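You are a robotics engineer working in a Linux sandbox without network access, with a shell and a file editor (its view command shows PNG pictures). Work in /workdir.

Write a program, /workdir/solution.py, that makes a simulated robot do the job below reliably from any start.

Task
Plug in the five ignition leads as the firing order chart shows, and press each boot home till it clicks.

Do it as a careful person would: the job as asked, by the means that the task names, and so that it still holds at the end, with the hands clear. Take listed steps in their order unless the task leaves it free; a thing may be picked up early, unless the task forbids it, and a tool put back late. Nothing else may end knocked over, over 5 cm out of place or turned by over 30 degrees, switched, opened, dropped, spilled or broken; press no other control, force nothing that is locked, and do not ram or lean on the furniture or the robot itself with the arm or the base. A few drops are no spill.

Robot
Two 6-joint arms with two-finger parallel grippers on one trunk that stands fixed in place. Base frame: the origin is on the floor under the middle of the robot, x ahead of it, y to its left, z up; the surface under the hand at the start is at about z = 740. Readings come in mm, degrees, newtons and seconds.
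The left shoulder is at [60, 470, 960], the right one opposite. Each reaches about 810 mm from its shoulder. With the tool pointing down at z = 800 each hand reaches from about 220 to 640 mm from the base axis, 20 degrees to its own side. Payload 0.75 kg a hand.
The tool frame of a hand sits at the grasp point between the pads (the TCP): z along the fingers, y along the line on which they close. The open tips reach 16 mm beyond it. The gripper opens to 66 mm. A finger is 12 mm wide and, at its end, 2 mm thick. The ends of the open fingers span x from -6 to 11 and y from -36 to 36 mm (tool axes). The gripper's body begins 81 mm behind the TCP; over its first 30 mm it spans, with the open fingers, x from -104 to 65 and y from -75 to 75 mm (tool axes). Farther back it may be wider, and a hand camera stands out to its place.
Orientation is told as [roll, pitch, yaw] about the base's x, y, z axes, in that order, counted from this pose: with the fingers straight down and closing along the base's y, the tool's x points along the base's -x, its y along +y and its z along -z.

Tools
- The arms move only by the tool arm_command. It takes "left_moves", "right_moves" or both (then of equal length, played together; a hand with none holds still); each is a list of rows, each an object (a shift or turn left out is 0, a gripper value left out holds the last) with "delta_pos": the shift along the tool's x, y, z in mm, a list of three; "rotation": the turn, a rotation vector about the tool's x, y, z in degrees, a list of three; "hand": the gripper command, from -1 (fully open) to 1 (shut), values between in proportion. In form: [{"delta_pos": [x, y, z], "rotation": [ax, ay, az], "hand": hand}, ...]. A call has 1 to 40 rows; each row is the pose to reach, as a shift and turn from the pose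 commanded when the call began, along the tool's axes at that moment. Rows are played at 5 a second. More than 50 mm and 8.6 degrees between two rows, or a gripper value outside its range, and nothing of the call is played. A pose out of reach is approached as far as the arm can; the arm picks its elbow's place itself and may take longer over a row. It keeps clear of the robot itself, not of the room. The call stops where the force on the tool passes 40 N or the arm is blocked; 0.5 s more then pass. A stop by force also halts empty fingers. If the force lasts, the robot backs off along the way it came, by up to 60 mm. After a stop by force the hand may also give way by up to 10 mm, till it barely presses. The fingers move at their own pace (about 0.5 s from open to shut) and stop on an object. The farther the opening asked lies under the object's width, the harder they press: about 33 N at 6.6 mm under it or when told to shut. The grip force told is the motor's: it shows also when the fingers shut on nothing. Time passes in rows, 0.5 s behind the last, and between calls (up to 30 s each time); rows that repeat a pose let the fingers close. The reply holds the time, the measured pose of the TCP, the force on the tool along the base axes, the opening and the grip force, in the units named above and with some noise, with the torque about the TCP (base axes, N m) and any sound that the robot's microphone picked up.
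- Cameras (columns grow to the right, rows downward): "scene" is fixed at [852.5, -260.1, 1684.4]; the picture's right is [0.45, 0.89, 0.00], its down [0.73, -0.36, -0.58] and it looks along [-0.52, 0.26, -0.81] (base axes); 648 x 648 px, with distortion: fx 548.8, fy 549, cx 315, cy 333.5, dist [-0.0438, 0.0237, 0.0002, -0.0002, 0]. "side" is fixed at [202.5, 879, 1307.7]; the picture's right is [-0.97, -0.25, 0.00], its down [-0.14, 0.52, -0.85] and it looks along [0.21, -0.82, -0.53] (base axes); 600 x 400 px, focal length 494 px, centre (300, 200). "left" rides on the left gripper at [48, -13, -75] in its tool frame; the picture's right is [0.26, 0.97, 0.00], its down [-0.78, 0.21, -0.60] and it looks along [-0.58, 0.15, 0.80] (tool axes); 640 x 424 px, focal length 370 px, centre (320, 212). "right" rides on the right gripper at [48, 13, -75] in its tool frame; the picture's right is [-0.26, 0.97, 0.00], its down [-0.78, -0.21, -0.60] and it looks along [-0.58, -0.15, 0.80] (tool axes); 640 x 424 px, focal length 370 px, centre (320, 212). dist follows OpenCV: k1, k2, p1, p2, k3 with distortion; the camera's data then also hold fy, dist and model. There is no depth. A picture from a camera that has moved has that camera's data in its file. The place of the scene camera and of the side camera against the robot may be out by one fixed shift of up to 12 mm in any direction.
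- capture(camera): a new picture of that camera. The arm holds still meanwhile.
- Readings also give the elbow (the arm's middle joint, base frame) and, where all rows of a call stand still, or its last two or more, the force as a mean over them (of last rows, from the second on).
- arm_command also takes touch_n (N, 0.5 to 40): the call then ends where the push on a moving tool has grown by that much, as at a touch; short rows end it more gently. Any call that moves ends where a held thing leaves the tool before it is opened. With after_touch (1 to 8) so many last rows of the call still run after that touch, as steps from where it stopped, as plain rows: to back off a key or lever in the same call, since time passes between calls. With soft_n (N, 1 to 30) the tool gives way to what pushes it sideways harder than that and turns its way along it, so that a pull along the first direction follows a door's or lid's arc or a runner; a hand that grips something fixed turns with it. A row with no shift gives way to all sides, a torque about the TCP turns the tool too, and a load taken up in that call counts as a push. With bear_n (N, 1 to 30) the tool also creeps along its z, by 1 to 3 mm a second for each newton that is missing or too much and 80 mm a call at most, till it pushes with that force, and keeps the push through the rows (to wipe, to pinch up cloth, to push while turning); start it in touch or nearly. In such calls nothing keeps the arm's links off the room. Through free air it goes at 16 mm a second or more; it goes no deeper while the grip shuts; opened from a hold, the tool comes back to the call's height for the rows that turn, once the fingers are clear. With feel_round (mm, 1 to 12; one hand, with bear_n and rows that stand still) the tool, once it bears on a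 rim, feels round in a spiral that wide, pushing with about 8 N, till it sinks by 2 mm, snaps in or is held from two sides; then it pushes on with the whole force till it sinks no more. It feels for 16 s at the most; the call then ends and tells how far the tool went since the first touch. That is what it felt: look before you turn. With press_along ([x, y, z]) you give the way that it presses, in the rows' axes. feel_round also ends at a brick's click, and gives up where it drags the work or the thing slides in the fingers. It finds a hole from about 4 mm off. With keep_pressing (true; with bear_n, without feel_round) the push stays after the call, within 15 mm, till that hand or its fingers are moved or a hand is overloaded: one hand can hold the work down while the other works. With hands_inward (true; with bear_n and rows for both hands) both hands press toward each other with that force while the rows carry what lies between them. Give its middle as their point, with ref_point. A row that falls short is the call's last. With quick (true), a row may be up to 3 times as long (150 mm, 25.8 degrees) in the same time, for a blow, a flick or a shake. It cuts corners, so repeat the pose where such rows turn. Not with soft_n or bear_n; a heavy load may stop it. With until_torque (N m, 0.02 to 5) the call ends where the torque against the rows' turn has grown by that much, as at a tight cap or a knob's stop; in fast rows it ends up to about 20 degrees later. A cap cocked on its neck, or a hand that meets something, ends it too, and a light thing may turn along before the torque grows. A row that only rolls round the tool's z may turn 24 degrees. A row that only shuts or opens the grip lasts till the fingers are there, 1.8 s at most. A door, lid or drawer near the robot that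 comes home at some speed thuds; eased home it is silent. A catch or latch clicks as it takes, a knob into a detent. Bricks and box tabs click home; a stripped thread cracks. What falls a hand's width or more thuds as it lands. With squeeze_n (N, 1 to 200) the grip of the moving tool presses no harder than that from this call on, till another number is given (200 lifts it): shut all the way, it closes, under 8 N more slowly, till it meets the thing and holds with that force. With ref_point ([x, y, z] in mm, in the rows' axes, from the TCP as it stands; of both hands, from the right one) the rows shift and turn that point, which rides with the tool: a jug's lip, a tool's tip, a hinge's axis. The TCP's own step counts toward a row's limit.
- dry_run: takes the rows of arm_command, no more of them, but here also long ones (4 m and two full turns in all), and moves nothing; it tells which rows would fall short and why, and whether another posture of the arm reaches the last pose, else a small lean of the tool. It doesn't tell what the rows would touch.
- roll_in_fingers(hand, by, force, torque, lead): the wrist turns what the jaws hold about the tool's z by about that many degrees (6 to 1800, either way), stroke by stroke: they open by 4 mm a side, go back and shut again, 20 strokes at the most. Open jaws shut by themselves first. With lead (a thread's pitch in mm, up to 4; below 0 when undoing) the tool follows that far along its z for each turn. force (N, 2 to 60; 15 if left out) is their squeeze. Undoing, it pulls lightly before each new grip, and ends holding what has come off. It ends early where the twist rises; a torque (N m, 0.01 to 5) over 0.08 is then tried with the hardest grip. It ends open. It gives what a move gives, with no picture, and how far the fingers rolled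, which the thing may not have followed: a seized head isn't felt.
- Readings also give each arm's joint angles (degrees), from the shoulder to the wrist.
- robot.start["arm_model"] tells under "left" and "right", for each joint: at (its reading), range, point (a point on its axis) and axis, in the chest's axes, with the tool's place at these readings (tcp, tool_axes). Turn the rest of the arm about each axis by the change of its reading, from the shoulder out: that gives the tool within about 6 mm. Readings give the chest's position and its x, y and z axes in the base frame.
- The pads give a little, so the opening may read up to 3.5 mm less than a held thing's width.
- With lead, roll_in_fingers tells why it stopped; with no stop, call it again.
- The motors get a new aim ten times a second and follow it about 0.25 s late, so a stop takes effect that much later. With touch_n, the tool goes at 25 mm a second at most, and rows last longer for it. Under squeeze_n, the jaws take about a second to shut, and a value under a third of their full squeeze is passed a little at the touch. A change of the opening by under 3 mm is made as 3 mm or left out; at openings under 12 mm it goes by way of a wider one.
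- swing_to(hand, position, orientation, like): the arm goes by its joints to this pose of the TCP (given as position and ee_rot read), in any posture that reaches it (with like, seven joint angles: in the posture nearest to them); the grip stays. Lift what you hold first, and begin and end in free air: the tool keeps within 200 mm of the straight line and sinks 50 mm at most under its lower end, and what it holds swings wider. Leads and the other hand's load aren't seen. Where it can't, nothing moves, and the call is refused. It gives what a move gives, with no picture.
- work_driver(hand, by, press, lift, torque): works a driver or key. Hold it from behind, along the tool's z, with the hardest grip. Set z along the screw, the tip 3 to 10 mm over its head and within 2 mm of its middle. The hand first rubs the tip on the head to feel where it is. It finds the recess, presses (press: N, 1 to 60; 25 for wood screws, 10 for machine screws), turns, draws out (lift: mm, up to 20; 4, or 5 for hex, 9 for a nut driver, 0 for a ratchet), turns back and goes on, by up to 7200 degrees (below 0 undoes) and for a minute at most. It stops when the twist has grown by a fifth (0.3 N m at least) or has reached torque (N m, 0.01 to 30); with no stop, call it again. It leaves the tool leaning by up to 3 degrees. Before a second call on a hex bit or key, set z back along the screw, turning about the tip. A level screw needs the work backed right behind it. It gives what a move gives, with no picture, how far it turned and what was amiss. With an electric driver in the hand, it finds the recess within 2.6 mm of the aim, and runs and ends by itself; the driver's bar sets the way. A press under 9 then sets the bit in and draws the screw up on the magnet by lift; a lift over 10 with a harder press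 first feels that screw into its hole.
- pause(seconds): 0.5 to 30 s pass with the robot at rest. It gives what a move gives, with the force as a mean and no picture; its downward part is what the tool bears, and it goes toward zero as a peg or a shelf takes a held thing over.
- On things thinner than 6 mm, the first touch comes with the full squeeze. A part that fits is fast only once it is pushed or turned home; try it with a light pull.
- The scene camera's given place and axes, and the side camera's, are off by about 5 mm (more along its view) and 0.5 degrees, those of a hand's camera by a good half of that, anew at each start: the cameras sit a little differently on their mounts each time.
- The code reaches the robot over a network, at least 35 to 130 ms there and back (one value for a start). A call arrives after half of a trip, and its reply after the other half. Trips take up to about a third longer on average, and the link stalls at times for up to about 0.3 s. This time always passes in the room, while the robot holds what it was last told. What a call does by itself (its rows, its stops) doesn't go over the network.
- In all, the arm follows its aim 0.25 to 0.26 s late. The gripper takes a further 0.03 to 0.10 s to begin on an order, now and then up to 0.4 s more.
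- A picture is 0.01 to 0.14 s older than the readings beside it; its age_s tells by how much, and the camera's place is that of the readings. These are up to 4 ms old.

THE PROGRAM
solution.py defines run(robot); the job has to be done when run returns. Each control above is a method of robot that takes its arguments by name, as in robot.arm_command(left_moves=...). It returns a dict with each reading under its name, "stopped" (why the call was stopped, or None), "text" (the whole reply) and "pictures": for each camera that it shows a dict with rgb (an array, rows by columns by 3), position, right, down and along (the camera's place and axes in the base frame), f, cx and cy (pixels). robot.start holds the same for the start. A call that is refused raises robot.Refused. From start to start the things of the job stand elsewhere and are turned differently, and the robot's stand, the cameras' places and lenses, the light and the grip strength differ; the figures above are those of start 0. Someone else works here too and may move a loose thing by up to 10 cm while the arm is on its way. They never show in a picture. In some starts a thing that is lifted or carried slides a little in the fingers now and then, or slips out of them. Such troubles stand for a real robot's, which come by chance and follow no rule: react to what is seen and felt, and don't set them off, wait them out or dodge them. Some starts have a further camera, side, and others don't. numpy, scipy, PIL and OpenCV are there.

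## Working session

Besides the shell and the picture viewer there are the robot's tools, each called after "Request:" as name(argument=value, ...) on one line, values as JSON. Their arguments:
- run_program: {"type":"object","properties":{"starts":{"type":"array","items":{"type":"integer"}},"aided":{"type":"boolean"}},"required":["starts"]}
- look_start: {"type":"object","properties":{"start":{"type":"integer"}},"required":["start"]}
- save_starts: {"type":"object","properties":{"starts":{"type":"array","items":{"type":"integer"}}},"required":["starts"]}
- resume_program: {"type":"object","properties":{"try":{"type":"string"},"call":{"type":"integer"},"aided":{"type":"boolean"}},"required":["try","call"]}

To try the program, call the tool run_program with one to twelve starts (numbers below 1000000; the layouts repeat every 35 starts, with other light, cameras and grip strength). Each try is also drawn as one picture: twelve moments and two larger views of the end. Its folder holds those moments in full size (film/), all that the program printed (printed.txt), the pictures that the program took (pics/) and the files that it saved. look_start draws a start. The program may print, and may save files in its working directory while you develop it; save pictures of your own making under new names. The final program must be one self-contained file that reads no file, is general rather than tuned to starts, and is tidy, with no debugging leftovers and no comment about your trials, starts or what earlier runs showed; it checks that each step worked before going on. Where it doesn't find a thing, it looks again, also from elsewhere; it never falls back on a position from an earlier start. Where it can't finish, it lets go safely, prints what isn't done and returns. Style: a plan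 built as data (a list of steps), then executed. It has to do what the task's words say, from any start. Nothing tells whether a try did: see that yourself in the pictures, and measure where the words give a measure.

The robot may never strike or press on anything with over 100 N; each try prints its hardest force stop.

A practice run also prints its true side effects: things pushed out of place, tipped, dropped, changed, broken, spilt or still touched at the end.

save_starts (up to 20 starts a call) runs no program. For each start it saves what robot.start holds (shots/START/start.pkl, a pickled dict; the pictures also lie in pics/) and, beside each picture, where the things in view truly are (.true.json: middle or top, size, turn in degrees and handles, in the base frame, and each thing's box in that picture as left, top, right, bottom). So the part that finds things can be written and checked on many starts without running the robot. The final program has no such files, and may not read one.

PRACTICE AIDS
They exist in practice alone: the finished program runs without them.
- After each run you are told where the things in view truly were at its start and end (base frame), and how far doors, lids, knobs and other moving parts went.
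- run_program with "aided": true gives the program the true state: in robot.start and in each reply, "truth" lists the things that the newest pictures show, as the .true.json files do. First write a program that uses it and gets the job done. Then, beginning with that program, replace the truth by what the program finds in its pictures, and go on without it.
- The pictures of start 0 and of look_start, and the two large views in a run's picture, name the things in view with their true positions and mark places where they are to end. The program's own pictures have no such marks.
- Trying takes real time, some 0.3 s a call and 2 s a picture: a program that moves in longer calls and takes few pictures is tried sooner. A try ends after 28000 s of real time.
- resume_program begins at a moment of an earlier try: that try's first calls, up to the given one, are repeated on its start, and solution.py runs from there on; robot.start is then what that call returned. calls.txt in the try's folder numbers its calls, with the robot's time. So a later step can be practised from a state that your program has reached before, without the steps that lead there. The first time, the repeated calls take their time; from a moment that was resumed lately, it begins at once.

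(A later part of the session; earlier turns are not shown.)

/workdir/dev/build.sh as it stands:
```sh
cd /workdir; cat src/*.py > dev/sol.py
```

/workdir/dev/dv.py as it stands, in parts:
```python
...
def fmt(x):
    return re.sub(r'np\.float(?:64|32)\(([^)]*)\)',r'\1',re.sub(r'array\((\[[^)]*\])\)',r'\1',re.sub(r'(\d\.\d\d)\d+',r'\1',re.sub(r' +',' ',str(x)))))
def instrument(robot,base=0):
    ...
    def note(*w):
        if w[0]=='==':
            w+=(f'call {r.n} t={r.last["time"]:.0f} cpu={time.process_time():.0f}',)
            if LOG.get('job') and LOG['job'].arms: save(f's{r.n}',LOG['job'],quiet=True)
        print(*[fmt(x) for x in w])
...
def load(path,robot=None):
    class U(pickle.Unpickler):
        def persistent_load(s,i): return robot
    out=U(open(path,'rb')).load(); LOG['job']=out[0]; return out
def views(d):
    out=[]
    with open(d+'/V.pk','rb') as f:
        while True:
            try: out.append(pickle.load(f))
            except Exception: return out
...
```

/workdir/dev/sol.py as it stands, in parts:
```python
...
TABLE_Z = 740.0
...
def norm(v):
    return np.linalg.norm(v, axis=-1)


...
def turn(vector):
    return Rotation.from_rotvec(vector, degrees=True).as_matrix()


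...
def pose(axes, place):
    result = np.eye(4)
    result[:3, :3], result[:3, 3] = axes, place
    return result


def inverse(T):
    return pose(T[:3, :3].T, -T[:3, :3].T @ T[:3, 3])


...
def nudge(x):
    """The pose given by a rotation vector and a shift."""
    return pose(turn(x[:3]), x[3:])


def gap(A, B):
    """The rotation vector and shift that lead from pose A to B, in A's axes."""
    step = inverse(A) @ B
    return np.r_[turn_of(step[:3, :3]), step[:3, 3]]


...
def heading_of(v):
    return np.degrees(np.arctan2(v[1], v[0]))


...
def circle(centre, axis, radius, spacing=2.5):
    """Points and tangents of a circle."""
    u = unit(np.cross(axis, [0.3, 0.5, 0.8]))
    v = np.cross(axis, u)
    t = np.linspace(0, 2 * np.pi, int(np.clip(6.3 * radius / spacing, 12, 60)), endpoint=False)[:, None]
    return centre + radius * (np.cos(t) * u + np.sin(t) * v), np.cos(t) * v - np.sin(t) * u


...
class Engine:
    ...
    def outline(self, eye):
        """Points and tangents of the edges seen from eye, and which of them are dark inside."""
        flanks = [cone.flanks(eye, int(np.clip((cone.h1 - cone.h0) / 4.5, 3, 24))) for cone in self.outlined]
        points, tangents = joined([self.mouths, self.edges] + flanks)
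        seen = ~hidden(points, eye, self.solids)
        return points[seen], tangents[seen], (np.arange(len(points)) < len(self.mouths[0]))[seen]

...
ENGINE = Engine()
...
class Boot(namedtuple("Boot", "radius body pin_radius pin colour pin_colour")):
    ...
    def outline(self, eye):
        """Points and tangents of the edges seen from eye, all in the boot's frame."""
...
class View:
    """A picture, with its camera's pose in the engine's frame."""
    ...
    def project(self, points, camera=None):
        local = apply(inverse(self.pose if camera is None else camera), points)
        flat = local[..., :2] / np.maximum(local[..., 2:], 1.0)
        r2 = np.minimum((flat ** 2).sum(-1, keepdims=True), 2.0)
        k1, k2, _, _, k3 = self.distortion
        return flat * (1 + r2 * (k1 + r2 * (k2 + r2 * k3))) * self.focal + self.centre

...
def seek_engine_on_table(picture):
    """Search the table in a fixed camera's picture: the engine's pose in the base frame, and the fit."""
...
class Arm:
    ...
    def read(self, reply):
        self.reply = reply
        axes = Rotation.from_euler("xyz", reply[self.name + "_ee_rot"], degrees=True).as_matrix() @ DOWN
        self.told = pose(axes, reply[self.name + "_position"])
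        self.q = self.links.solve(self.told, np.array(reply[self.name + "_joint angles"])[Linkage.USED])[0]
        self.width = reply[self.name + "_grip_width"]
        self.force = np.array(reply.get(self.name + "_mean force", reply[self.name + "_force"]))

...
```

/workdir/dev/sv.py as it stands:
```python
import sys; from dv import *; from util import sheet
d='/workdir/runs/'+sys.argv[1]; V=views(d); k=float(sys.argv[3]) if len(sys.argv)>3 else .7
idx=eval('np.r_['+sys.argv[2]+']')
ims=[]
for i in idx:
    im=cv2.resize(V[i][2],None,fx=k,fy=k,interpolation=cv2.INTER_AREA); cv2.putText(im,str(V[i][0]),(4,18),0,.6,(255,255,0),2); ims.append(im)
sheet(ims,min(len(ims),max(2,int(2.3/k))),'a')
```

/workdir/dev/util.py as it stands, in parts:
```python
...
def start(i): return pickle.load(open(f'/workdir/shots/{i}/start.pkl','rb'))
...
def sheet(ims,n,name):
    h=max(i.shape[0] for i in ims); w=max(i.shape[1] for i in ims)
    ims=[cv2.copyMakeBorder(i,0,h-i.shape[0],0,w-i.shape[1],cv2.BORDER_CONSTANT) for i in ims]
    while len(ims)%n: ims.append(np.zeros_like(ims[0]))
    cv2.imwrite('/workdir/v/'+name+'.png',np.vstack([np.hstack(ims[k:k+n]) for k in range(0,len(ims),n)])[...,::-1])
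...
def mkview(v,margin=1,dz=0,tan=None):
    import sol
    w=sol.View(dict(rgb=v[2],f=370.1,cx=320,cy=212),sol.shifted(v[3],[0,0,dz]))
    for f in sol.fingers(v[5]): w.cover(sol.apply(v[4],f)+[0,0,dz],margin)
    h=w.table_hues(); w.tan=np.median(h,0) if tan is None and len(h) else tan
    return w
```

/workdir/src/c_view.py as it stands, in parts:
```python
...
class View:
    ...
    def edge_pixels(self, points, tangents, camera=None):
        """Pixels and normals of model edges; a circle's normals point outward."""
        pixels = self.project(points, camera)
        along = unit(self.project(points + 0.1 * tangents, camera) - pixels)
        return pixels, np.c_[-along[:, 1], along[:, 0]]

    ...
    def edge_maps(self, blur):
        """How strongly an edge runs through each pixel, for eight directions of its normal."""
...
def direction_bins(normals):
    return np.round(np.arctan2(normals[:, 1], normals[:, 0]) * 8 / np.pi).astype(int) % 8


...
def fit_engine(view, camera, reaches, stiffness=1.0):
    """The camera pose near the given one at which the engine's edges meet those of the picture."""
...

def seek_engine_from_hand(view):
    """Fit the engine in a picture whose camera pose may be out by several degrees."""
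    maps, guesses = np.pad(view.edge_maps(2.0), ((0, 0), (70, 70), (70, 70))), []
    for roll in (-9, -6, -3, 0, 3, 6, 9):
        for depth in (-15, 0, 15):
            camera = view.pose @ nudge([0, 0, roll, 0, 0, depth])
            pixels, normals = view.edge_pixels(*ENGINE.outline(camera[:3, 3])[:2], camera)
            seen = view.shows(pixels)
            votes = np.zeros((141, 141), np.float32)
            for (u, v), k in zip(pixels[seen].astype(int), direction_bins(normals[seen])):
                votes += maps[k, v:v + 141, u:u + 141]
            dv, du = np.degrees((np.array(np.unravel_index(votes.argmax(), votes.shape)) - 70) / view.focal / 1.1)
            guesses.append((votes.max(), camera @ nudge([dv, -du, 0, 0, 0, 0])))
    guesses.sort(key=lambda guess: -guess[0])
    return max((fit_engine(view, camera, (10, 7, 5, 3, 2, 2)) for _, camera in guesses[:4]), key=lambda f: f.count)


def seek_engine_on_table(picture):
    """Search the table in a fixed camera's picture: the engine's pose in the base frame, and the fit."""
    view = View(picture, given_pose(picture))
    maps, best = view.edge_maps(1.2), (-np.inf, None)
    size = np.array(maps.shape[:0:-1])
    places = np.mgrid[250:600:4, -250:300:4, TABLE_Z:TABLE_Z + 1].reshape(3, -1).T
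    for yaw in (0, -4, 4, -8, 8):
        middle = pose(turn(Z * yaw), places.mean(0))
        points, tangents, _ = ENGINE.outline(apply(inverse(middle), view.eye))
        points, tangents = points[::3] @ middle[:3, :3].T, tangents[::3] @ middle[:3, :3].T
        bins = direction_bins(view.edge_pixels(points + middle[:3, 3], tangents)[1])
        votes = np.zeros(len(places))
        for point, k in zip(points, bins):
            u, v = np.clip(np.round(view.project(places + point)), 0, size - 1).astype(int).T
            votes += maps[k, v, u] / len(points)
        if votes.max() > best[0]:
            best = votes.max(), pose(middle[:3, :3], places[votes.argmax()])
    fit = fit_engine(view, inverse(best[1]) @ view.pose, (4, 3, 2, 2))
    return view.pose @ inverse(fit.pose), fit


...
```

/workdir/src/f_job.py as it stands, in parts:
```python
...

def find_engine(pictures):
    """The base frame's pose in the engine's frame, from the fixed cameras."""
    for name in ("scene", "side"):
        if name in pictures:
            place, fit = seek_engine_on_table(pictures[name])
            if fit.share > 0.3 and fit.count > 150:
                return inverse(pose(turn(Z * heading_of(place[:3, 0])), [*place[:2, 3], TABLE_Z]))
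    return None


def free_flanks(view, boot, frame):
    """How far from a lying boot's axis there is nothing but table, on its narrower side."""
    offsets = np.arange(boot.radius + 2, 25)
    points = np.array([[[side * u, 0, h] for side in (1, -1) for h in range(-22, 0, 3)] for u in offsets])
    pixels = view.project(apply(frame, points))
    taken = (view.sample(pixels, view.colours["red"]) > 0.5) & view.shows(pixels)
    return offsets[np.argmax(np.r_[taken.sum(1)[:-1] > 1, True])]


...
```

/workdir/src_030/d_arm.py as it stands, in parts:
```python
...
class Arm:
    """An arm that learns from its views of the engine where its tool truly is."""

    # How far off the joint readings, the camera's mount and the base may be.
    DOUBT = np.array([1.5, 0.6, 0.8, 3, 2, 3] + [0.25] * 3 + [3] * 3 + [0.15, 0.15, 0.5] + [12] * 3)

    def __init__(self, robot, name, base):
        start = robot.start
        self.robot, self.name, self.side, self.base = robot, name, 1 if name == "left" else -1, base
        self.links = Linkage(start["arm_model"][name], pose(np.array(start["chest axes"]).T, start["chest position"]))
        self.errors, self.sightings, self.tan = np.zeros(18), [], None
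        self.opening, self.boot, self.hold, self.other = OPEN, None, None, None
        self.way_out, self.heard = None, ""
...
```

Request:
run_program(starts=[38,45,50,51,54,63])

```text
start 38: the program ran to its end; ended at 793 s after 500 calls; force stops 0; side effects: none; picture: runs/031_start38/film.png
truly, at the start (base frame, mm): red ignition lead middle [493.0, 595.0, 744.0]; red short boot middle [375.0, 550.0, 748.0], turned 122.0 degrees; red long boot middle [392.0, 500.0, 749.0], turned 122.0 degrees; red ignition lead middle [476.0, 429.0, 744.0]; red short boot middle [350.0, 416.0, 748.0], turned 108.0 degrees; red long boot middle [355.0, 362.0, 749.0], turned 107.0 degrees; red ignition lead middle [459.0, -132.0, 744.0]; red short boot middle [336.0, -105.0, 748.0], turned 89.0 degrees; red long boot middle [323.0, -157.0, 749.0], turned 89.0 degrees; red ignition lead middle [431.0, -257.0, 744.0]; red short boot middle [308.0, -289.0, 748.0], turned 116.0 degrees; red long boot middle [321.0, -341.0, 749.0], turned 116.0 degrees; black ignition lead middle [326.0, 111.0, 744.0]; black short boot middle [312.0, 268.0, 748.0], turned 5.0 degrees; black short boot middle [339.0, -45.0, 748.0], turned -175.0 degrees; firing order chart middle [735.0, 24.0, 873.0], turned -96.0 degrees
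truly, at the end (base frame, mm): red ignition lead middle [490.0, 219.0, 940.0]; red short boot middle [422.0, 186.0, 843.0], turned -126.0 degrees; red long boot middle [558.0, 228.0, 811.0], turned -30.0 degrees; red ignition lead middle [489.0, 145.0, 945.0]; red short boot middle [422.0, 133.0, 843.0], turned -132.0 degrees; red long boot middle [558.0, 143.0, 811.0], turned -83.0 degrees; red ignition lead middle [527.0, 121.0, 953.0]; red short boot middle [474.0, 186.0, 843.0], turned 52.0 degrees; red long boot middle [558.0, 58.0, 811.0], turned 86.0 degrees; red ignition lead middle [523.0, 53.0, 950.0]; red short boot middle [474.0, 134.0, 843.0], turned 87.0 degrees; red long boot middle [558.0, -27.0, 811.0], turned 83.0 degrees; black ignition lead middle [455.0, 88.0, 931.0]; black short boot middle [448.0, 160.0, 843.0], turned -2.0 degrees; black short boot middle [448.0, 10.0, 863.0], turned 73.0 degrees

start 45: the program ran to its end; ended at 575 s after 440 calls; force stops 0; side effects: none; picture: runs/031_start45/film.png
truly, at the start (base frame, mm): red ignition lead middle [367.0, 418.0, 744.0]; red short boot middle [242.0, 399.0, 748.0], turned 110.0 degrees; red long boot middle [248.0, 346.0, 749.0], turned 110.0 degrees; red ignition lead middle [467.0, 224.0, 744.0]; red short boot middle [346.0, 259.0, 748.0], turned 85.0 degrees; red long boot middle [330.0, 208.0, 749.0], turned 85.0 degrees; red ignition lead middle [463.0, -395.0, 746.0]; red short boot middle [360.0, -325.0, 748.0], turned 67.0 degrees; red long boot middle [337.0, -347.0, 749.0], turned 55.0 degrees; red ignition lead middle [442.0, -465.0, 744.0]; red short boot middle [327.0, -415.0, 748.0], turned 78.0 degrees; red long boot middle [304.0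, -458.0, 749.0], turned 77.0 degrees; black ignition lead middle [202.0, 63.0, 744.0]; black short boot middle [206.0, 220.0, 748.0], turned -1.0 degrees; black short boot middle [199.0, -94.0, 748.0], turned 179.0 degrees; firing order chart middle [664.0, -64.0, 873.0], turned -94.0 degrees
truly, at the end (base frame, mm): red ignition lead middle [390.0, -6.0, 949.0]; red short boot middle [322.0, -16.0, 843.0], turned 153.0 degrees; red long boot middle [458.0, -7.0, 811.0], turned -83.0 degrees; red ignition lead middle [435.0, -99.0, 949.0]; red short boot middle [374.0, -16.0, 843.0], turned -7.0 degrees; red long boot middle [458.0, -177.0, 811.0], turned 45.0 degrees; red ignition lead middle [425.0, -29.0, 953.0]; red short boot middle [374.0, 36.0, 843.0], turned 79.0 degrees; red long boot middle [458.0, -93.0, 811.0], turned 89.0 degrees; red ignition lead middle [442.0, -465.0, 744.0]; red short boot middle [327.0, -415.0, 748.0], turned 78.0 degrees; red long boot middle [304.0, -458.0, 749.0], turned 77.0 degrees; black ignition lead middle [202.0, 63.0, 744.0]; black short boot middle [206.0, 220.0, 748.0], turned -1.0 degrees; black short boot middle [199.0, -94.0, 748.0], turned 179.0 degrees

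start 50: the program ran to its end; ended at 840 s after 526 calls; force stops 1, the hardest at 40 N; side effects: none; picture: runs/031_start50/film.png
truly, at the start (base frame, mm): red ignition lead middle [523.0, 265.0, 746.0]; red short boot middle [459.0, 364.0, 749.0], turned -139.0 degrees; red long boot middle [408.0, 338.0, 749.0], turned -117.0 degrees; red ignition lead middle [477.0, 202.0, 756.0]; red short boot middle [394.0, 211.0, 748.0], turned 53.0 degrees; red long boot middle [352.0, 176.0, 749.0], turned 57.0 degrees; red ignition lead middle [534.0, -265.0, 762.0]; red short boot middle [414.0, -254.0, 749.0], turned -96.0 degrees; red long boot middle [399.0, -276.0, 751.0], turned -83.0 degrees; red ignition lead middle [491.0, -342.0, 744.0]; red short boot middle [367.0, -379.0, 748.0], turned 115.0 degrees; red long boot middle [387.0, -427.0, 749.0], turned 114.0 degrees; black ignition lead middle [352.0, -67.0, 744.0]; black short boot middle [367.0, 90.0, 748.0], turned -5.0 degrees; black short boot middle [338.0, -223.0, 748.0], turned 174.0 degrees
truly, at the end (base frame, mm): red ignition lead middle [537.0, -98.0, 929.0]; red short boot middle [474.0, -16.0, 843.0], turned -180.0 degrees; red long boot middle [558.0, -177.0, 811.0], turned -107.0 degrees; red ignition lead middle [506.0, 36.0, 855.0]; red short boot middle [422.0, -16.0, 843.0], turned -159.0 degrees; red long boot middle [558.0, -7.0, 812.0], turned -44.0 degrees; red ignition lead middle [534.0, -265.0, 762.0]; red short boot middle [414.0, -254.0, 749.0], turned -96.0 degrees; red long boot middle [399.0, -276.0, 751.0], turned -83.0 degrees; red ignition lead middle [530.0, -26.0, 953.0]; red short boot middle [474.0, 36.0, 843.0], turned 20.0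 degrees; red long boot middle [558.0, -92.0, 811.0], turned 82.0 degrees; black ignition lead middle [453.0, -55.0, 928.0]; black short boot middle [448.0, 10.0, 843.0], turned -18.0 degrees; black short boot middle [448.0, -140.0, 863.0], turned 39.0 degrees

start 51: the program ran to its end; ended at 294 s after 173 calls; force stops 0; side effects: spark lead a is still touched; picture: runs/031_start51/film.png
truly, at the start (base frame, mm): red ignition lead middle [368.0, 333.0, 747.0]; red short boot middle [281.0, 428.0, 748.0], turned 46.0 degrees; red long boot middle [235.0, 378.0, 749.0], turned 53.0 degrees; red ignition lead middle [361.0, 310.0, 749.0]; red short boot middle [249.0, 259.0, 748.0], turned -79.0 degrees; red long boot middle [259.0, 229.0, 753.0], turned -18.0 degrees; red ignition lead middle [457.0, -245.0, 744.0]; red short boot middle [332.0, -223.0, 748.0], turned 92.0 degrees; red long boot middle [322.0, -276.0, 749.0], turned 92.0 degrees; red ignition lead middle [476.0, -497.0, 744.0]; red short boot middle [370.0, -427.0, 748.0], turned 68.0 degrees; red long boot middle [340.0, -471.0, 749.0], turned 68.0 degrees; black ignition lead middle [236.0, -35.0, 744.0]; black short boot middle [266.0, 119.0, 748.0], turned -11.0 degrees; black short boot middle [206.0, -189.0, 748.0], turned 169.0 degrees; firing order chart middle [678.0, -31.0, 873.0], turned -92.0 degrees
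truly, at the end (base frame, mm): red ignition lead middle [53.0, 110.0, 1094.0]; red short boot middle [-19.0, 205.0, 1188.0], turned -21.0 degrees; red long boot middle [18.0, 92.0, 881.0], turned 87.0 degrees; red ignition lead middle [370.0, 292.0, 764.0]; red short boot middle [249.0, 270.0, 749.0], turned 103.0 degrees; red long boot middle [246.0, 244.0, 749.0], turned 107.0 degrees; red ignition lead middle [424.0, 22.0, 952.0]; red short boot middle [374.0, 86.0, 843.0], turned 83.0 degrees; red long boot middle [458.0, -43.0, 811.0], turned 97.0 degrees; red ignition lead middle [476.0, -497.0, 744.0]; red short boot middle [370.0, -427.0, 748.0], turned 68.0 degrees; red long boot middle [340.0, -471.0, 749.0], turned 68.0 degrees; black ignition lead middle [236.0, -35.0, 744.0]; black short boot middle [266.0, 119.0, 748.0], turned -11.0 degrees; black short boot middle [206.0, -189.0, 748.0], turned 169.0 degrees

start 54: the program ran to its end; ended at 113 s after 77 calls; force stops 0; side effects: none; picture: runs/031_start54/film.png
truly, at the start (base frame, mm): red ignition lead middle [400.0, 356.0, 745.0]; red short boot middle [299.0, 432.0, 748.0], turned 65.0 degrees; red long boot middle [264.0, 390.0, 749.0], turned 66.0 degrees; red ignition lead middle [489.0, 346.0, 749.0]; red short boot middle [376.0, 386.0, 749.0], turned -101.0 degrees; red long boot middle [358.0, 320.0, 754.0], turned -73.0 degrees; red ignition lead middle [384.0, -288.0, 744.0]; red short boot middle [265.0, -247.0, 748.0], turned 81.0 degrees; red long boot middle [245.0, -297.0, 749.0], turned 81.0 degrees; red ignition lead middle [523.0, -424.0, 744.0]; red short boot middle [430.0, -338.0, 748.0], turned 59.0 degrees; red long boot middle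 [393.0, -376.0, 749.0], turned 59.0 degrees; black ignition lead middle [250.0, -30.0, 744.0]; black short boot middle [235.0, 126.0, 748.0], turned 6.0 degrees; black short boot middle [266.0, -186.0, 748.0], turned -175.0 degrees; firing order chart middle [691.0, 63.0, 873.0], turned -92.0 degrees
truly, at the end (base frame, mm): red ignition lead middle [400.0, 356.0, 745.0]; red short boot middle [299.0, 432.0, 748.0], turned 65.0 degrees; red long boot middle [264.0, 390.0, 749.0], turned 66.0 degrees; red ignition lead middle [489.0, 346.0, 749.0]; red short boot middle [376.0, 386.0, 749.0], turned -101.0 degrees; red long boot middle [358.0, 320.0, 754.0], turned -73.0 degrees; red ignition lead middle [384.0, -288.0, 744.0]; red short boot middle [265.0, -247.0, 748.0], turned 81.0 degrees; red long boot middle [245.0, -297.0, 749.0], turned 81.0 degrees; red ignition lead middle [523.0, -424.0, 744.0]; red short boot middle [430.0, -338.0, 748.0], turned 59.0 degrees; red long boot middle [393.0, -376.0, 749.0], turned 59.0 degrees; black ignition lead middle [250.0, -30.0, 744.0]; black short boot middle [235.0, 126.0, 748.0], turned 6.0 degrees; black short boot middle [266.0, -186.0, 748.0], turned -175.0 degrees

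start 63: the program ran to its end; ended at 936 s after 582 calls; force stops 0; side effects: none; picture: runs/031_start63/film.png
truly, at the start (base frame, mm): red ignition lead middle [509.0, 590.0, 744.0]; red short boot middle [391.0, 545.0, 748.0], turned 123.0 degrees; red long boot middle [409.0, 494.0, 749.0], turned 122.0 degrees; red ignition lead middle [471.0, 401.0, 744.0]; red short boot middle [345.0, 415.0, 748.0], turned 95.0 degrees; red long boot middle [338.0, 362.0, 749.0], turned 95.0 degrees; red ignition lead middle [424.0, -105.0, 749.0]; red short boot middle [295.0, -120.0, 748.0], turned 125.0 degrees; red long boot middle [315.0, -170.0, 749.0], turned 124.0 degrees; red ignition lead middle [564.0, -301.0, 744.0]; red short boot middle [440.0, -326.0, 748.0], turned 113.0 degrees; red long boot middle [449.0, -379.0, 749.0], turned 113.0 degrees; black ignition lead middle [321.0, 137.0, 744.0]; black short boot middle [294.0, 291.0, 748.0], turned 10.0 degrees; black short boot middle [348.0, -18.0, 748.0], turned -170.0 degrees
truly, at the end (base frame, mm): red ignition lead middle [491.0, 155.0, 941.0]; red short boot middle [422.0, 134.0, 843.0], turned -132.0 degrees; red long boot middle [558.0, 143.0, 811.0], turned -75.0 degrees; red ignition lead middle [534.0, 51.0, 949.0]; red short boot middle [474.0, 134.0, 843.0], turned 7.0 degrees; red long boot middle [558.0, -28.0, 811.0], turned 39.0 degrees; red ignition lead middle [536.0, 107.0, 947.0]; red short boot middle [474.0, 186.0, 843.0], turned 48.0 degrees; red long boot middle [558.0, 57.0, 811.0], turned 83.0 degrees; red ignition lead middle [506.0, 200.0, 950.0]; red short boot middle [422.0, 186.0, 843.0], turned 60.0 degrees; red long boot middle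 [558.0, 228.0, 811.0], turned -147.0 degrees; black ignition lead middle [454.0, 87.0, 931.0]; black short boot middle [448.0, 160.0, 843.0], turned 0.0 degrees; black short boot middle [448.0, 10.0, 863.0], turned 48.0 degrees
```

```bash
cd /workdir; for s in 38 45 50 51 54 63; do echo "--- $s"; grep -n '^[a-z][a-z 0-9]*: \|Traceback\|Error\|stopped\|plugged\|^order\|thud\|pop' runs/031_start$s/log.txt | cut -c1-260 | uniq -f1 -c | head -24; done
```

```text
--- 38
      1 16:order [[('left', 'tower 3', -52.5, 60), ('right', 'well 3', 60.0, 52)], [('left', 'tower 4', -15.0, 55), ('right', 'well 4', 60.0, 49)], [('right', 'coil', 7.5, 60), ('left', 'centre tower', -22.5, 60)], [('right', 'tower 2', 37.5, 60), ('left', 'well 2', -
      1 302:All five leads are plugged in.
--- 45
      1 17:order [[('left', 'tower 3', -37.5, 60), ('right', 'well 3', 67.5, 49)], [('left', 'tower 4', -30.0, 60), ('right', 'well 4', 67.5, 49)], [('right', 'tower 2', -7.5, 55), ('left', 'well 2', -105.0, 49)], [('right', 'coil', -7.5, 55), ('left', 'centre tower',
      1 210:black lead: no black boot lies within reach
      1 211:Traceback (most recent call last):
      1 223:KeyError: 'time'
--- 50
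      1 16:order [[('left', 'tower 3', -67.5, 60), ('right', 'well 3', 60.0, 49)], [('left', 'tower 4', -30.0, 60), ('right', 'well 4', 52.5, 49)], [('right', 'tower 2', 0.0, 60), ('left', 'well 2', -75.0, 49)], [('right', 'coil', -7.5, 55), ('left', 'centre tower', -
      1 25:  [55 arm_command] {'stopped': 'stopped in row 4 (right hand): the held thing left the tool; the commanded pose is now the measured one', 'heard': 'thud'}
      1 26:red lead 3: the boot slipped out of the right hand
      1 88:  [174 arm_command] {'stopped': 'stopped in row 3 (left hand): the force on the tool passed its limit at 40 N (the readings are from after the stop); the commanded pose is now the measured one'}
      1 89:red lead 4: the left arm was stopped: stopped in row 3 (left hand): the force on the tool passed its limit at 40 N (the readings are from after the stop); the commanded pose is now the measured one
      1 120:red lead 4: the boot has slid in the left hand
      1 287:red lead 1: no red boot lies within reach
      1 288:Traceback (most recent call last):
      1 300:KeyError: 'time'
--- 51
      1 17:order [[('left', 'tower 3', -30.0, 55), ('right', 'well 3', 75.0, 49)], [('left', 'tower 4', -22.5, 55), ('right', 'well 4', 67.5, 49)], [('right', 'tower 2', 7.5, 55), ('left', 'well 2', -105.0, 49)], [('right', 'coil', -7.5, 55), ('left', 'centre tower', 
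      1 92:red lead 4: the hanging boot is not to be made out
      1 93:Traceback (most recent call last):
      1 105:KeyError: 'time'
--- 54
      3 9:the left arm: the left hand's camera does not find the engine
      1 26:Not plugged in: well 1, well 2, well 3, well 4, tower 1, tower 3, tower 4, tower 2, centre tower, coil
--- 63
      1 16:order [[('left', 'tower 3', -52.5, 55), ('right', 'well 3', 60.0, 52)], [('left', 'tower 4', -15.0, 55), ('right', 'well 4', 60.0, 49)], [('right', 'coil', 7.5, 60), ('left', 'centre tower', -22.5, 60)], [('right', 'tower 2', 37.5, 60), ('left', 'well 2', -
      4 258:red lead 1: the left hand did not close on the boot alone
      1 319:red lead 1: the boots cannot be brought to their sockets
      1 362:All five leads are plugged in.
```

```bash
cd /workdir; cat runs/031_start54/log.txt | cut -c1-200; grep 'cal ' runs/031_start{38,45,50,51,63}/log.txt | cut -c1-150 | awk '{print $1,$2,$3,$4,$5,$(NF-1),$NF}' | sed 's/runs.031_start//; s/.log.txt//' | paste - - - - | head -30; cd dev; python3 sv.py 031_start54 0:6 .7
```

```text
== the engine find_bearings call 0 t=0 cpu=0
== the left arm calibrate call 2 t=4 cpu=1
v0@6 cal left -45 5 [-2.54 2.36 1.52 -2.07 10.51 17.5 ] 140 0.27
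v1@10 cal left -100 5 [ 1.55 3.23 1.32 7.88 10.98 10.41] 126 0.18
v2@14 cal left -90 40 [ 1. 1.92 3.41 -1.7 2.42 14.31] 123 0.19
v3@18 cal left -45 30 [-3.18 0.7 6.15 0.2 -4.03 16.57] 70 0.15
v4@22 cal left 25 5 [-5.21 -7.13 -0.28 0.25 -2.24 0.66] 66 0.15
v5@26 cal left -30 -25 [-5.62 1.32 3.67 -5.6 3.23 10.82] 62 0.18
the left arm: the left hand's camera does not find the engine
== the left arm calibrate call 27 t=41 cpu=5
v6@31 cal left -45 5 [-2.93 2.11 3.77 -3.45 4.88 16.32] 136 0.25
v7@35 cal left -100 5 [ 1.35 3.42 1.31 6.67 9.49 11.27] 120 0.17
v8@39 cal left -90 40 [ 0.79 2.22 0.83 -2.06 2.57 16.02] 116 0.18
v9@43 cal left -45 30 [-3.15 0.65 6.15 0.02 -3.83 16.93] 66 0.15
v10@47 cal left 25 5 [-4.93 -6.6 -0.24 -1.87 -1.4 1.11] 66 0.15
v11@51 cal left -30 -25 [-5.44 1.2 3.61 -5.19 4.12 10.57] 65 0.18
the left arm: the left hand's camera does not find the engine
== the left arm calibrate call 52 t=77 cpu=7
v12@56 cal left -45 5 [-2.31 2.23 1.56 -1.41 11.95 17.33] 144 0.27
v13@60 cal left -100 5 [0.27 4.16 3.42 7.02 6.34 3.74] 114 0.17
v14@64 cal left -90 40 [0.68 1.58 2.38 3.21 2.5 1.44] 122 0.18
v15@68 cal left -45 30 [-3.27 0.77 6.2 -0.43 -4.22 16.73] 65 0.15
v16@72 cal left 25 5 [-4.86 -6.54 -0.24 -1.98 -0.7 1. ] 68 0.16
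v17@76 cal left -30 -25 [-4.72 0.58 0.83 -1.61 6.65 10.86] 63 0.18
the left arm: the left hand's camera does not find the engine
Not plugged in: well 1, well 2, well 3, well 4, tower 1, tower 3, tower 4, tower 2, centre tower, coil
38:v0@6 cal left -45 5 341 0.54	38:v1@9 cal left -100 5 400 0.56	38:v2@12 cal left -90 40 369 0.55	38:v3@15 cal left -45 30 253 0.49
38:v4@18 cal left 25 5 216 0.46	38:v5@21 cal left -30 -25 214 0.48	38:v6@26 cal right -45 5 380 0.62	38:v7@29 cal right -100 5 345 0.57
38:v8@32 cal right -90 40 354 0.55	38:v9@35 cal right -45 30 271 0.56	38:v10@38 cal right -30 -25 301 0.61	45:v0@6 cal left -45 5 337 0.55
45:v1@9 cal left -100 5 374 0.53	45:v2@12 cal left -90 40 331 0.49	45:v3@15 cal left -45 30 248 0.5	45:v4@18 cal left 25 5 238 0.52
45:v5@21 cal left -30 -25 232 0.51	45:v6@26 cal right -45 5 392 0.67	45:v7@29 cal right -100 5 338 0.54	45:v8@32 cal right -90 40 335 0.52
45:v9@35 cal right -45 30 257 0.56	45:v10@38 cal right 25 5 206 0.53	45:v11@41 cal right -30 -25 245 0.5	50:v0@6 cal left -45 5 373 0.58
50:v1@9 cal left -100 5 388 0.54	50:v2@12 cal left -90 40 356 0.53	50:v3@15 cal left -45 30 231 0.47	50:v4@18 cal left -30 -25 224 0.47
50:v5@23 cal right -45 5 375 0.65	50:v6@26 cal right -100 5 349 0.57	50:v7@29 cal right -90 40 361 0.57	50:v8@32 cal right -45 30 281 0.57
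50:v9@35 cal right 25 5 200 0.5	50:v10@38 cal right -30 -25 285 0.53	51:v0@6 cal left -45 5 362 0.57	51:v1@9 cal left -100 5 392 0.54
51:v2@12 cal left -90 40 360 0.52	51:v3@15 cal left -45 30 248 0.5	51:v4@18 cal left 25 5 233 0.51	51:v5@21 cal left -30 -25 208 0.46
51:v6@26 cal right -45 5 438 0.65	51:v7@29 cal right -100 5 365 0.57	51:v8@32 cal right -90 40 357 0.55	51:v9@35 cal right -45 30 282 0.56
51:v10@38 cal right 25 5 212 0.53	51:v11@41 cal right -30 -25 260 0.5	63:v0@6 cal left -45 5 361 0.56	63:v1@9 cal left -100 5 406 0.56
63:v2@12 cal left -90 40 399 0.57	63:v3@15 cal left -45 30 237 0.46	63:v4@18 cal left 25 5 213 0.45	63:v5@21 cal left -30 -25 204 0.45
63:v6@26 cal right -45 5 402 0.66	63:v7@29 cal right -100 5 345 0.54	63:v8@32 cal right -90 40 372 0.58	63:v9@35 cal right -45 30 253 0.55
63:v10@38 cal right -30 -25 262 0.56			
```

View /workdir/v/a.png

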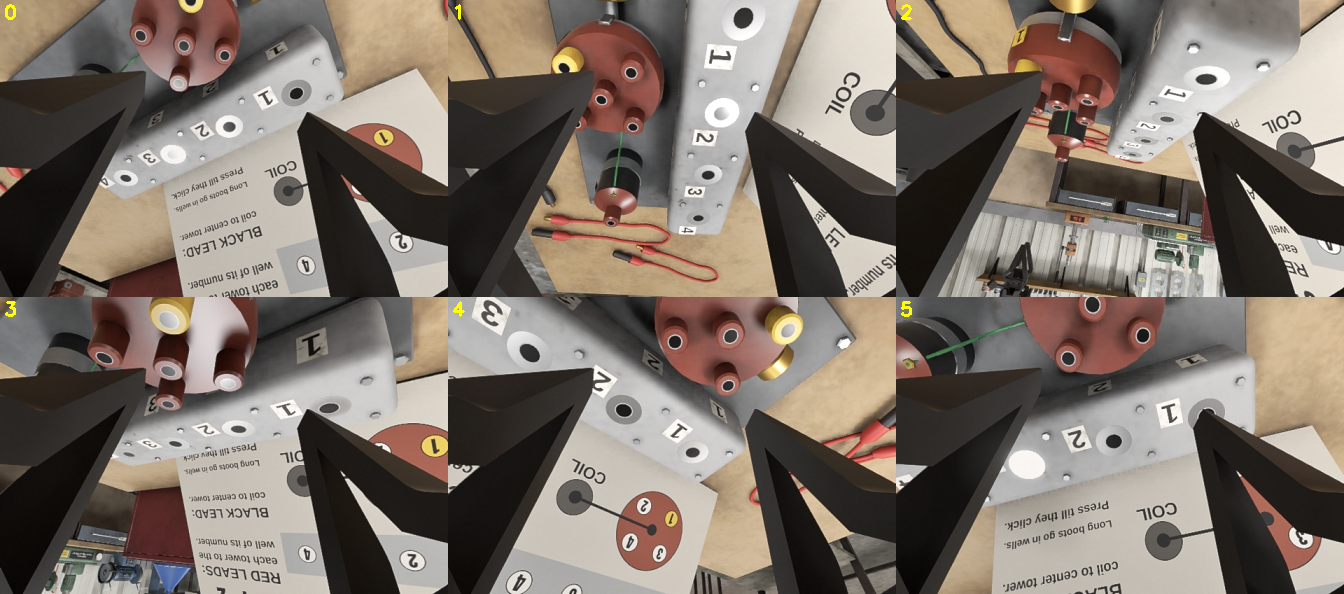

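```bash
cd /workdir; ls runs/031_start54/pics | head -5; ls runs/031_start54; cd dev; python3 - <<'E'
from dv import *
import glob,json
from PIL import Image
j,=load('/workdir/runs/031_start54/st/s2.st')
print(fmt(inverse(j.arms[0].base)))
for f in sorted(glob.glob('/workdir/runs/031_start54/pics/000_s*.png')):
    p=json.load(open(f[:-4]+'.json')); print(p.keys())
E
ls ../shots | tr '\n' ' '
```

```text
000_left.json
000_left.png
000_right.json
000_right.png
000_scene.json
V.pk
calls.txt
film
film.png
log.txt
pics
printed.txt
rec.pk
solution.py
st
[[ 1. 0. 0. 426.81]
 [ -0. 1. 0. 47.05]
 [ 0. 0. 1. 740. ]
 [ 0. 0. 0. 1. ]]
dict_keys(['position', 'right', 'down', 'along', 'f', 'cx', 'cy', 'fy', 'dist', 'model', 'age_s'])
dict_keys(['position', 'right', 'down', 'along', 'f', 'cx', 'cy', 'age_s'])
0 1 10 11 12 13 14 15 16 17 18 19 2 20 21 22 23 24 25 26 27 28 29 3 30 31 32 33 34 35 36 37 38 39 4 5 6 7 8 9 
```

Request:
save_starts(starts=[54])

```text
shots/54: start.pkl, pics/000_scene.true.json, pics/000_right.true.json, pics/000_left.true.json, pics/000_side.true.json
```

```bash
cd /workdir/dev; cat > t11.py <<'E'
import sys; from dv import *; from util import *
ims=[]
for i in map(int,sys.argv[1:]):
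    st=start(i)
    for n in ('scene','side'):
        if n not in st['pictures']: continue
        p=st['pictures'][n]; place,fit=seek_engine_on_table(p); print(i,n,fmt(place[:3,3]),round(heading_of(place[:3,0]),1),round(fit.count),round(fit.share,2))
        v=View(p,fit.pose); im=cv2.resize(v.rgb,None,fx=2,fy=2,interpolation=cv2.INTER_CUBIC)
        px=v.project(ENGINE.outline(v.eye)[0])
        for u in px: cv2.circle(im,tuple(np.round(u*2+.5).astype(int)),1,(0,255,255),-1)
        m=(px.mean(0)*2).astype(int); im=np.pad(im,((300,300),(300,300),(0,0))); ims.append(im[m[1]+40:m[1]+560,m[0]+20:m[0]+580])
sheet(ims[:8],min(len(ims),4),'a')
E
python3 t11.py 54 19
```

```text
54 scene [426.81 47.05 744.3 ] -0.1 400 0.45
54 side [398.03 53.13 746.38] -0.2 426 0.6
19 scene [397.34 60.45 746.94] 0.2 463 0.57
19 side [392. 62.42 746.38] 0.0 497 0.64
```

View /workdir/v/a.png

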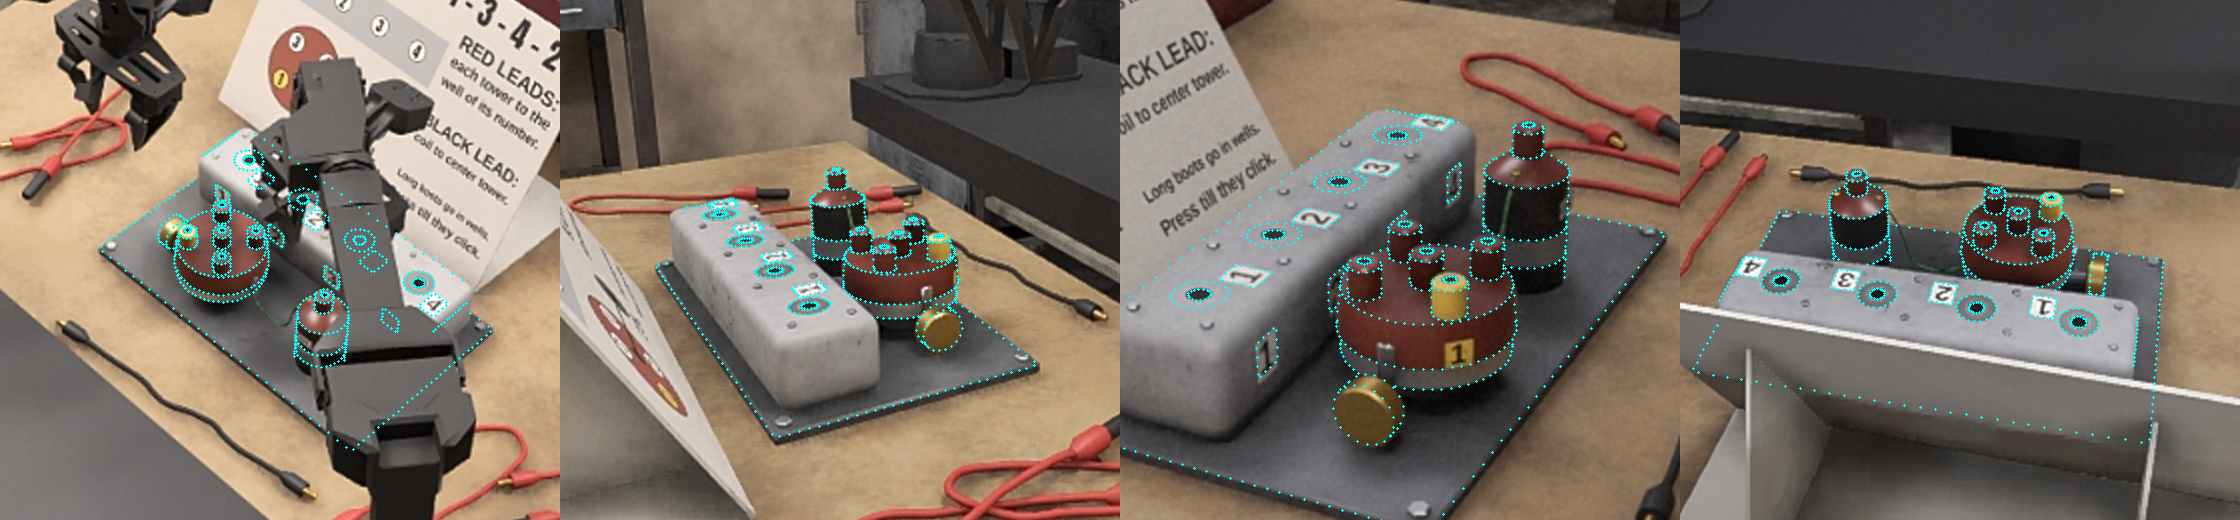

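```bash
cd /workdir; python3 - <<'E'
p='src/c_view.py'; s=open(p).read()
old=s[s.index("def seek_engine_from_hand"):s.index("def seek_engine_on_table")]
new='''def seek_engine_from_hand(view):
    """Fit the engine in a picture whose camera pose may be out by centimetres and several degrees."""
    reach, fits = 48, []  # in steps of three pixels
    maps = np.pad(view.edge_maps(2.5)[:, 1::3, 1::3], ((0, 0), (reach, reach), (reach, reach)))
    for shifts in ((0,), (-14, 0, 14), (-42, -28, -14, 0, 14, 28, 42)):
        guesses = []
        for shift in product(shifts, shifts, (-18, 0, 18)):
            place = view.pose @ nudge([0, 0, 0, *shift])
            outline = ENGINE.outline(place[:3, 3])[:2]
            for roll in (-9, -6, -3, 0, 3, 6, 9):
                camera = place @ nudge([0, 0, roll, 0, 0, 0])
                pixels, normals = view.edge_pixels(*outline, camera)
                seen = ((pixels > 0) & (pixels < 2 * view.centre - 3)).all(1)
                votes = np.zeros((2 * reach + 1,) * 2, np.float32)
                for (u, v), k in zip((pixels[seen] / 3).astype(int), direction_bins(normals[seen])):
                    votes += maps[k, v:v + 2 * reach + 1, u:u + 2 * reach + 1]
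                dv, du = np.degrees(np.subtract(np.unravel_index(votes.argmax(), votes.shape), reach) * 2.7 / view.focal)
                guesses.append((votes.max(), camera @ nudge([dv, -du, 0, 0, 0, 0])))
        guesses.sort(key=lambda guess: -guess[0])
        fits += [fit_engine(view, camera, (14, 10, 7, 5, 3, 2, 2)) for _, camera in guesses[:4 + len(shifts)]]
        best = max(fits, key=lambda fit: fit.count)
        if best.share > 0.42:
            break
    return best


'''
s=s.replace(old,new); open(p,'w').write(s)
p='src/f_job.py'; s=open(p).read()
old=s[s.index("def find_engine"):s.index("def free_flanks")]
new='''def find_engine(pictures):
    """The base frame's pose in the engine's frame, from the fixed cameras."""
    found = [seek_engine_on_table(pictures[name]) for name in ("scene", "side") if name in pictures]
    found = sorted((pair for pair in found if pair[1].share > 0.3 and pair[1].count > 150), key=lambda pair: -pair[1].count)
    if not found:
        return None
    place = np.mean([T for T, _ in found if norm(T[:2, 3] - found[0][0][:2, 3]) < 50], axis=0)
    return inverse(pose(turn(Z * heading_of(place[:3, 0])), [*place[:2, 3], TABLE_Z]))


'''
s=s.replace(old,new); open(p,'w').write(s)
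E
sed -i 's/t={r.last\["time"\]:.0f}/t={r.last.get("time",0):.0f}/' dev/dv.py
sh dev/build.sh; cd dev; cat > t12.py <<'E'
import sys; from dv import *; from util import *
V=views('/workdir/runs/031_start54')
for v in V[:6]:
    w=mkview(v,14); t=time.time(); f=seek_engine_from_hand(w); print(fmt(gap(w.pose,f.pose)),round(f.count),round(f.share,2),round(time.time()-t,1))
rng=np.random.default_rng(0)
for run in ('031_start38','031_start45','031_start51'):
  V=views('/workdir/runs/'+run)
  for i in (0,6,1):
    w=mkview(V[i],14); ref=seek_engine_from_hand(w).pose; out=[]
    for k in range(6):
        e=np.r_[rng.normal(0,3.5,3),rng.normal(0,18,3)]; w.pose=ref@nudge(e); t=time.time(); f=seek_engine_from_hand(w)
        out.append(f'{norm(gap(ref,f.pose)[3:]):.1f}/{f.share:.2f}/{time.time()-t:.0f}s'+(fmt(np.round(e)) if f.share<.4 else ''))
    print(run,i,*out)
E
python3 t12.py
```

```text
[ 0.19 1.38 2.23 1.68 23.67 18.92] 262 0.5 0.5
[ 2.19 0.41 1.34 26.58 15.06 6.04] 347 0.51 0.4
[ 1.8 -1.51 0.93 24.42 10.01 15.01] 346 0.54 1.5
[ 0.9 -0.4 2.55 4.56 14.23 25.49] 229 0.49 1.5
[ -1.44 0.69 1.34 -30.79 10.27 7.29] 199 0.46 5.0
[-0.63 1.57 1.57 -6.72 25.33 12.6 ] 149 0.44 0.4
031_start38 0 0.7/0.54/0s 1.1/0.52/0s 0.5/0.53/0s 1.5/0.54/0s 0.5/0.53/0s 1.1/0.54/0s
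031_start38 6 0.3/0.62/2s 0.5/0.62/2s 0.5/0.62/0s 0.5/0.62/0s 0.4/0.62/0s 0.6/0.62/2s
031_start38 1 1.1/0.54/0s 0.3/0.56/0s 0.5/0.55/0s 0.5/0.55/0s 0.9/0.55/0s 0.9/0.54/0s
031_start45 0 0.1/0.56/0s 0.6/0.55/0s 0.6/0.55/0s 0.9/0.54/0s 1.0/0.54/0s 0.3/0.56/0s
031_start45 6 0.3/0.67/0s 0.1/0.67/0s 0.5/0.66/2s 0.1/0.67/0s 0.3/0.67/0s 0.6/0.67/2s
031_start45 1 0.2/0.53/0s 0.2/0.53/7s 0.4/0.53/2s 0.6/0.52/0s 0.6/0.52/0s 0.1/0.53/0s
031_start51 0 0.6/0.57/6s 0.9/0.56/0s 0.7/0.57/6s 0.6/0.57/6s 1.0/0.57/0s 1.3/0.57/0s
031_start51 6 0.4/0.65/0s 0.3/0.65/0s 0.5/0.65/0s 0.3/0.65/2s 0.2/0.65/0s 0.4/0.65/0s
031_start51 1 1.2/0.52/0s 0.5/0.53/0s 1.1/0.53/6s 0.3/0.54/0s 0.3/0.54/0s 0.4/0.53/0s
```

```bash
cd /workdir; sed -i 's/\[0.15, 0.15, 0.5\] + \[12\] \* 3/[0.15, 0.15, 0.5] + [16] * 3/' src/d_arm.py; sed -n '/black lead fetch/,$p' runs/031_start45/log.txt | cut -c1-200 | head -18; grep -c dry_run runs/031_start*/calls.txt; cd dev; python3 - <<'E'
import rec
R=rec.load('/workdir/runs/031_start45')
import collections
c=collections.Counter()
for n,k,r in R[330:]:
    if n=='dry_run': c[str({a:b for a,b in r.items()})[:330]]+=1
for k,v in list(c.items())[:14]: print(v,k)
E
```

```text
== black lead fetch call 297 t=475 cpu=36
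v49@299 survey left (-130, 100) [(0, 0.34, [-142.9 , 207.16, 7.56])]
v50@321 survey right (-130, -200) []
v51@324 survey left (-140, 270) []
v52@327 survey right (-140, -390) []
v53@330 survey left (-130, -30) [(0, 0.37, [-142.39, 207.22, 7.47])]
v54@352 survey right (-130, -70) []
v55@355 survey left (-50, 210) [(0, 0.84, [-142.87, 207.49, 7.69])]
v56@377 survey right (-50, -330) [(0, 0.57, [-149.58, -101.55, 8.15])]
v57@401 survey left (-50, 340) [(0, 0.68, [-143.1 , 206.49, 6.51])]
v58@423 survey right (-50, -460) []
v59@426 survey left (-50, 460) []
v60@429 survey right (-50, -580) []
v61@432 survey left (110, 280) []
v62@435 survey right (110, -400) []
v63@438 survey left (110, 420) []
v64@440 survey right (110, -540) []
black lead: no black boot lies within reach
runs/031_start38/calls.txt:21
runs/031_start45/calls.txt:110
runs/031_start50/calls.txt:32
runs/031_start51/calls.txt:9
runs/031_start54/calls.txt:0
runs/031_start63/calls.txt:21
1 {'stopped': None, 'left hand would fall short': "row 1, 2 (row 1: the arm would meet the robot's body; short by 25.0 mm and 6.0 degrees; no clear posture reaches the last pose from here)"}
4 {'stopped': None, 'left hand would fall short': "row 1, 2 (row 1: the arm would meet the robot's body; short by 26.0 mm and 6.0 degrees; no clear posture reaches the last pose from here)"}
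8 {'stopped': None, 'left hand would fall short': "row 2 (row 2: the arm would meet the robot's body; short by 72.0 mm and 0.0 degrees; no clear posture reaches the last pose from here)"}
5 {'stopped': None, 'left hand would fall short': "row 1, 2 (row 1: the arm would meet the robot's body; short by 32.0 mm and 7.0 degrees; no clear posture reaches the last pose from here)"}
2 {'stopped': None, 'left hand would fall short': "row 2 (row 2: the arm would meet the robot's body; short by 70.0 mm and 0.0 degrees; no clear posture reaches the last pose from here)"}
3 {'stopped': None, 'left hand would fall short': "row 2 (row 2: the arm would meet the robot's body; short by 69.0 mm and 0.0 degrees; no clear posture reaches the last pose from here)"}
1 {'stopped': None, 'left hand would fall short': "row 1, 2 (row 1: the arm would meet the robot's body; short by 28.0 mm and 6.0 degrees; no clear posture reaches the last pose from here)"}
2 {'stopped': None, 'left hand would fall short': "row 2 (row 2: the arm would meet the robot's body; short by 68.0 mm and 0.0 degrees; no clear posture reaches the last pose from here)"}
1 {'stopped': None, 'left hand would fall short': "row 1, 2 (row 1: the arm would meet the robot's body; short by 33.0 mm and 8.0 degrees; no clear posture reaches the last pose from here)"}
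1 {'stopped': None, 'left hand would fall short': "row 1, 2 (row 1: the arm would meet the robot's body; short by 29.0 mm and 7.0 degrees; no clear posture reaches the last pose from here)"}
5 {'stopped': None, 'left hand would fall short': "row 1, 2 (row 1: the arm would meet the robot's body; short by 17.0 mm and 7.0 degrees; no clear posture reaches the last pose from here)"}
6 {'stopped': None, 'left hand would fall short': "row 1, 2 (row 1: the arm would meet the robot's body; short by 20.0 mm and 8.0 degrees; no clear posture reaches the last pose from here)"}
2 {'stopped': None, 'left hand would fall short': "row 2 (row 2: the arm would meet the robot's body; short by 71.0 mm and 0.0 degrees; no clear posture reaches the last pose from here)"}
2 {'stopped': None, 'left hand would fall short': "row 1, 2 (row 1: the arm would meet the robot's body; short by 18.0 mm and 7.0 degrees; no clear posture reaches the last pose from here)"}
```

```bash
cd /workdir/dev; python3 sv.py 031_start45 49:58 .7
```

```text
(no output)
```

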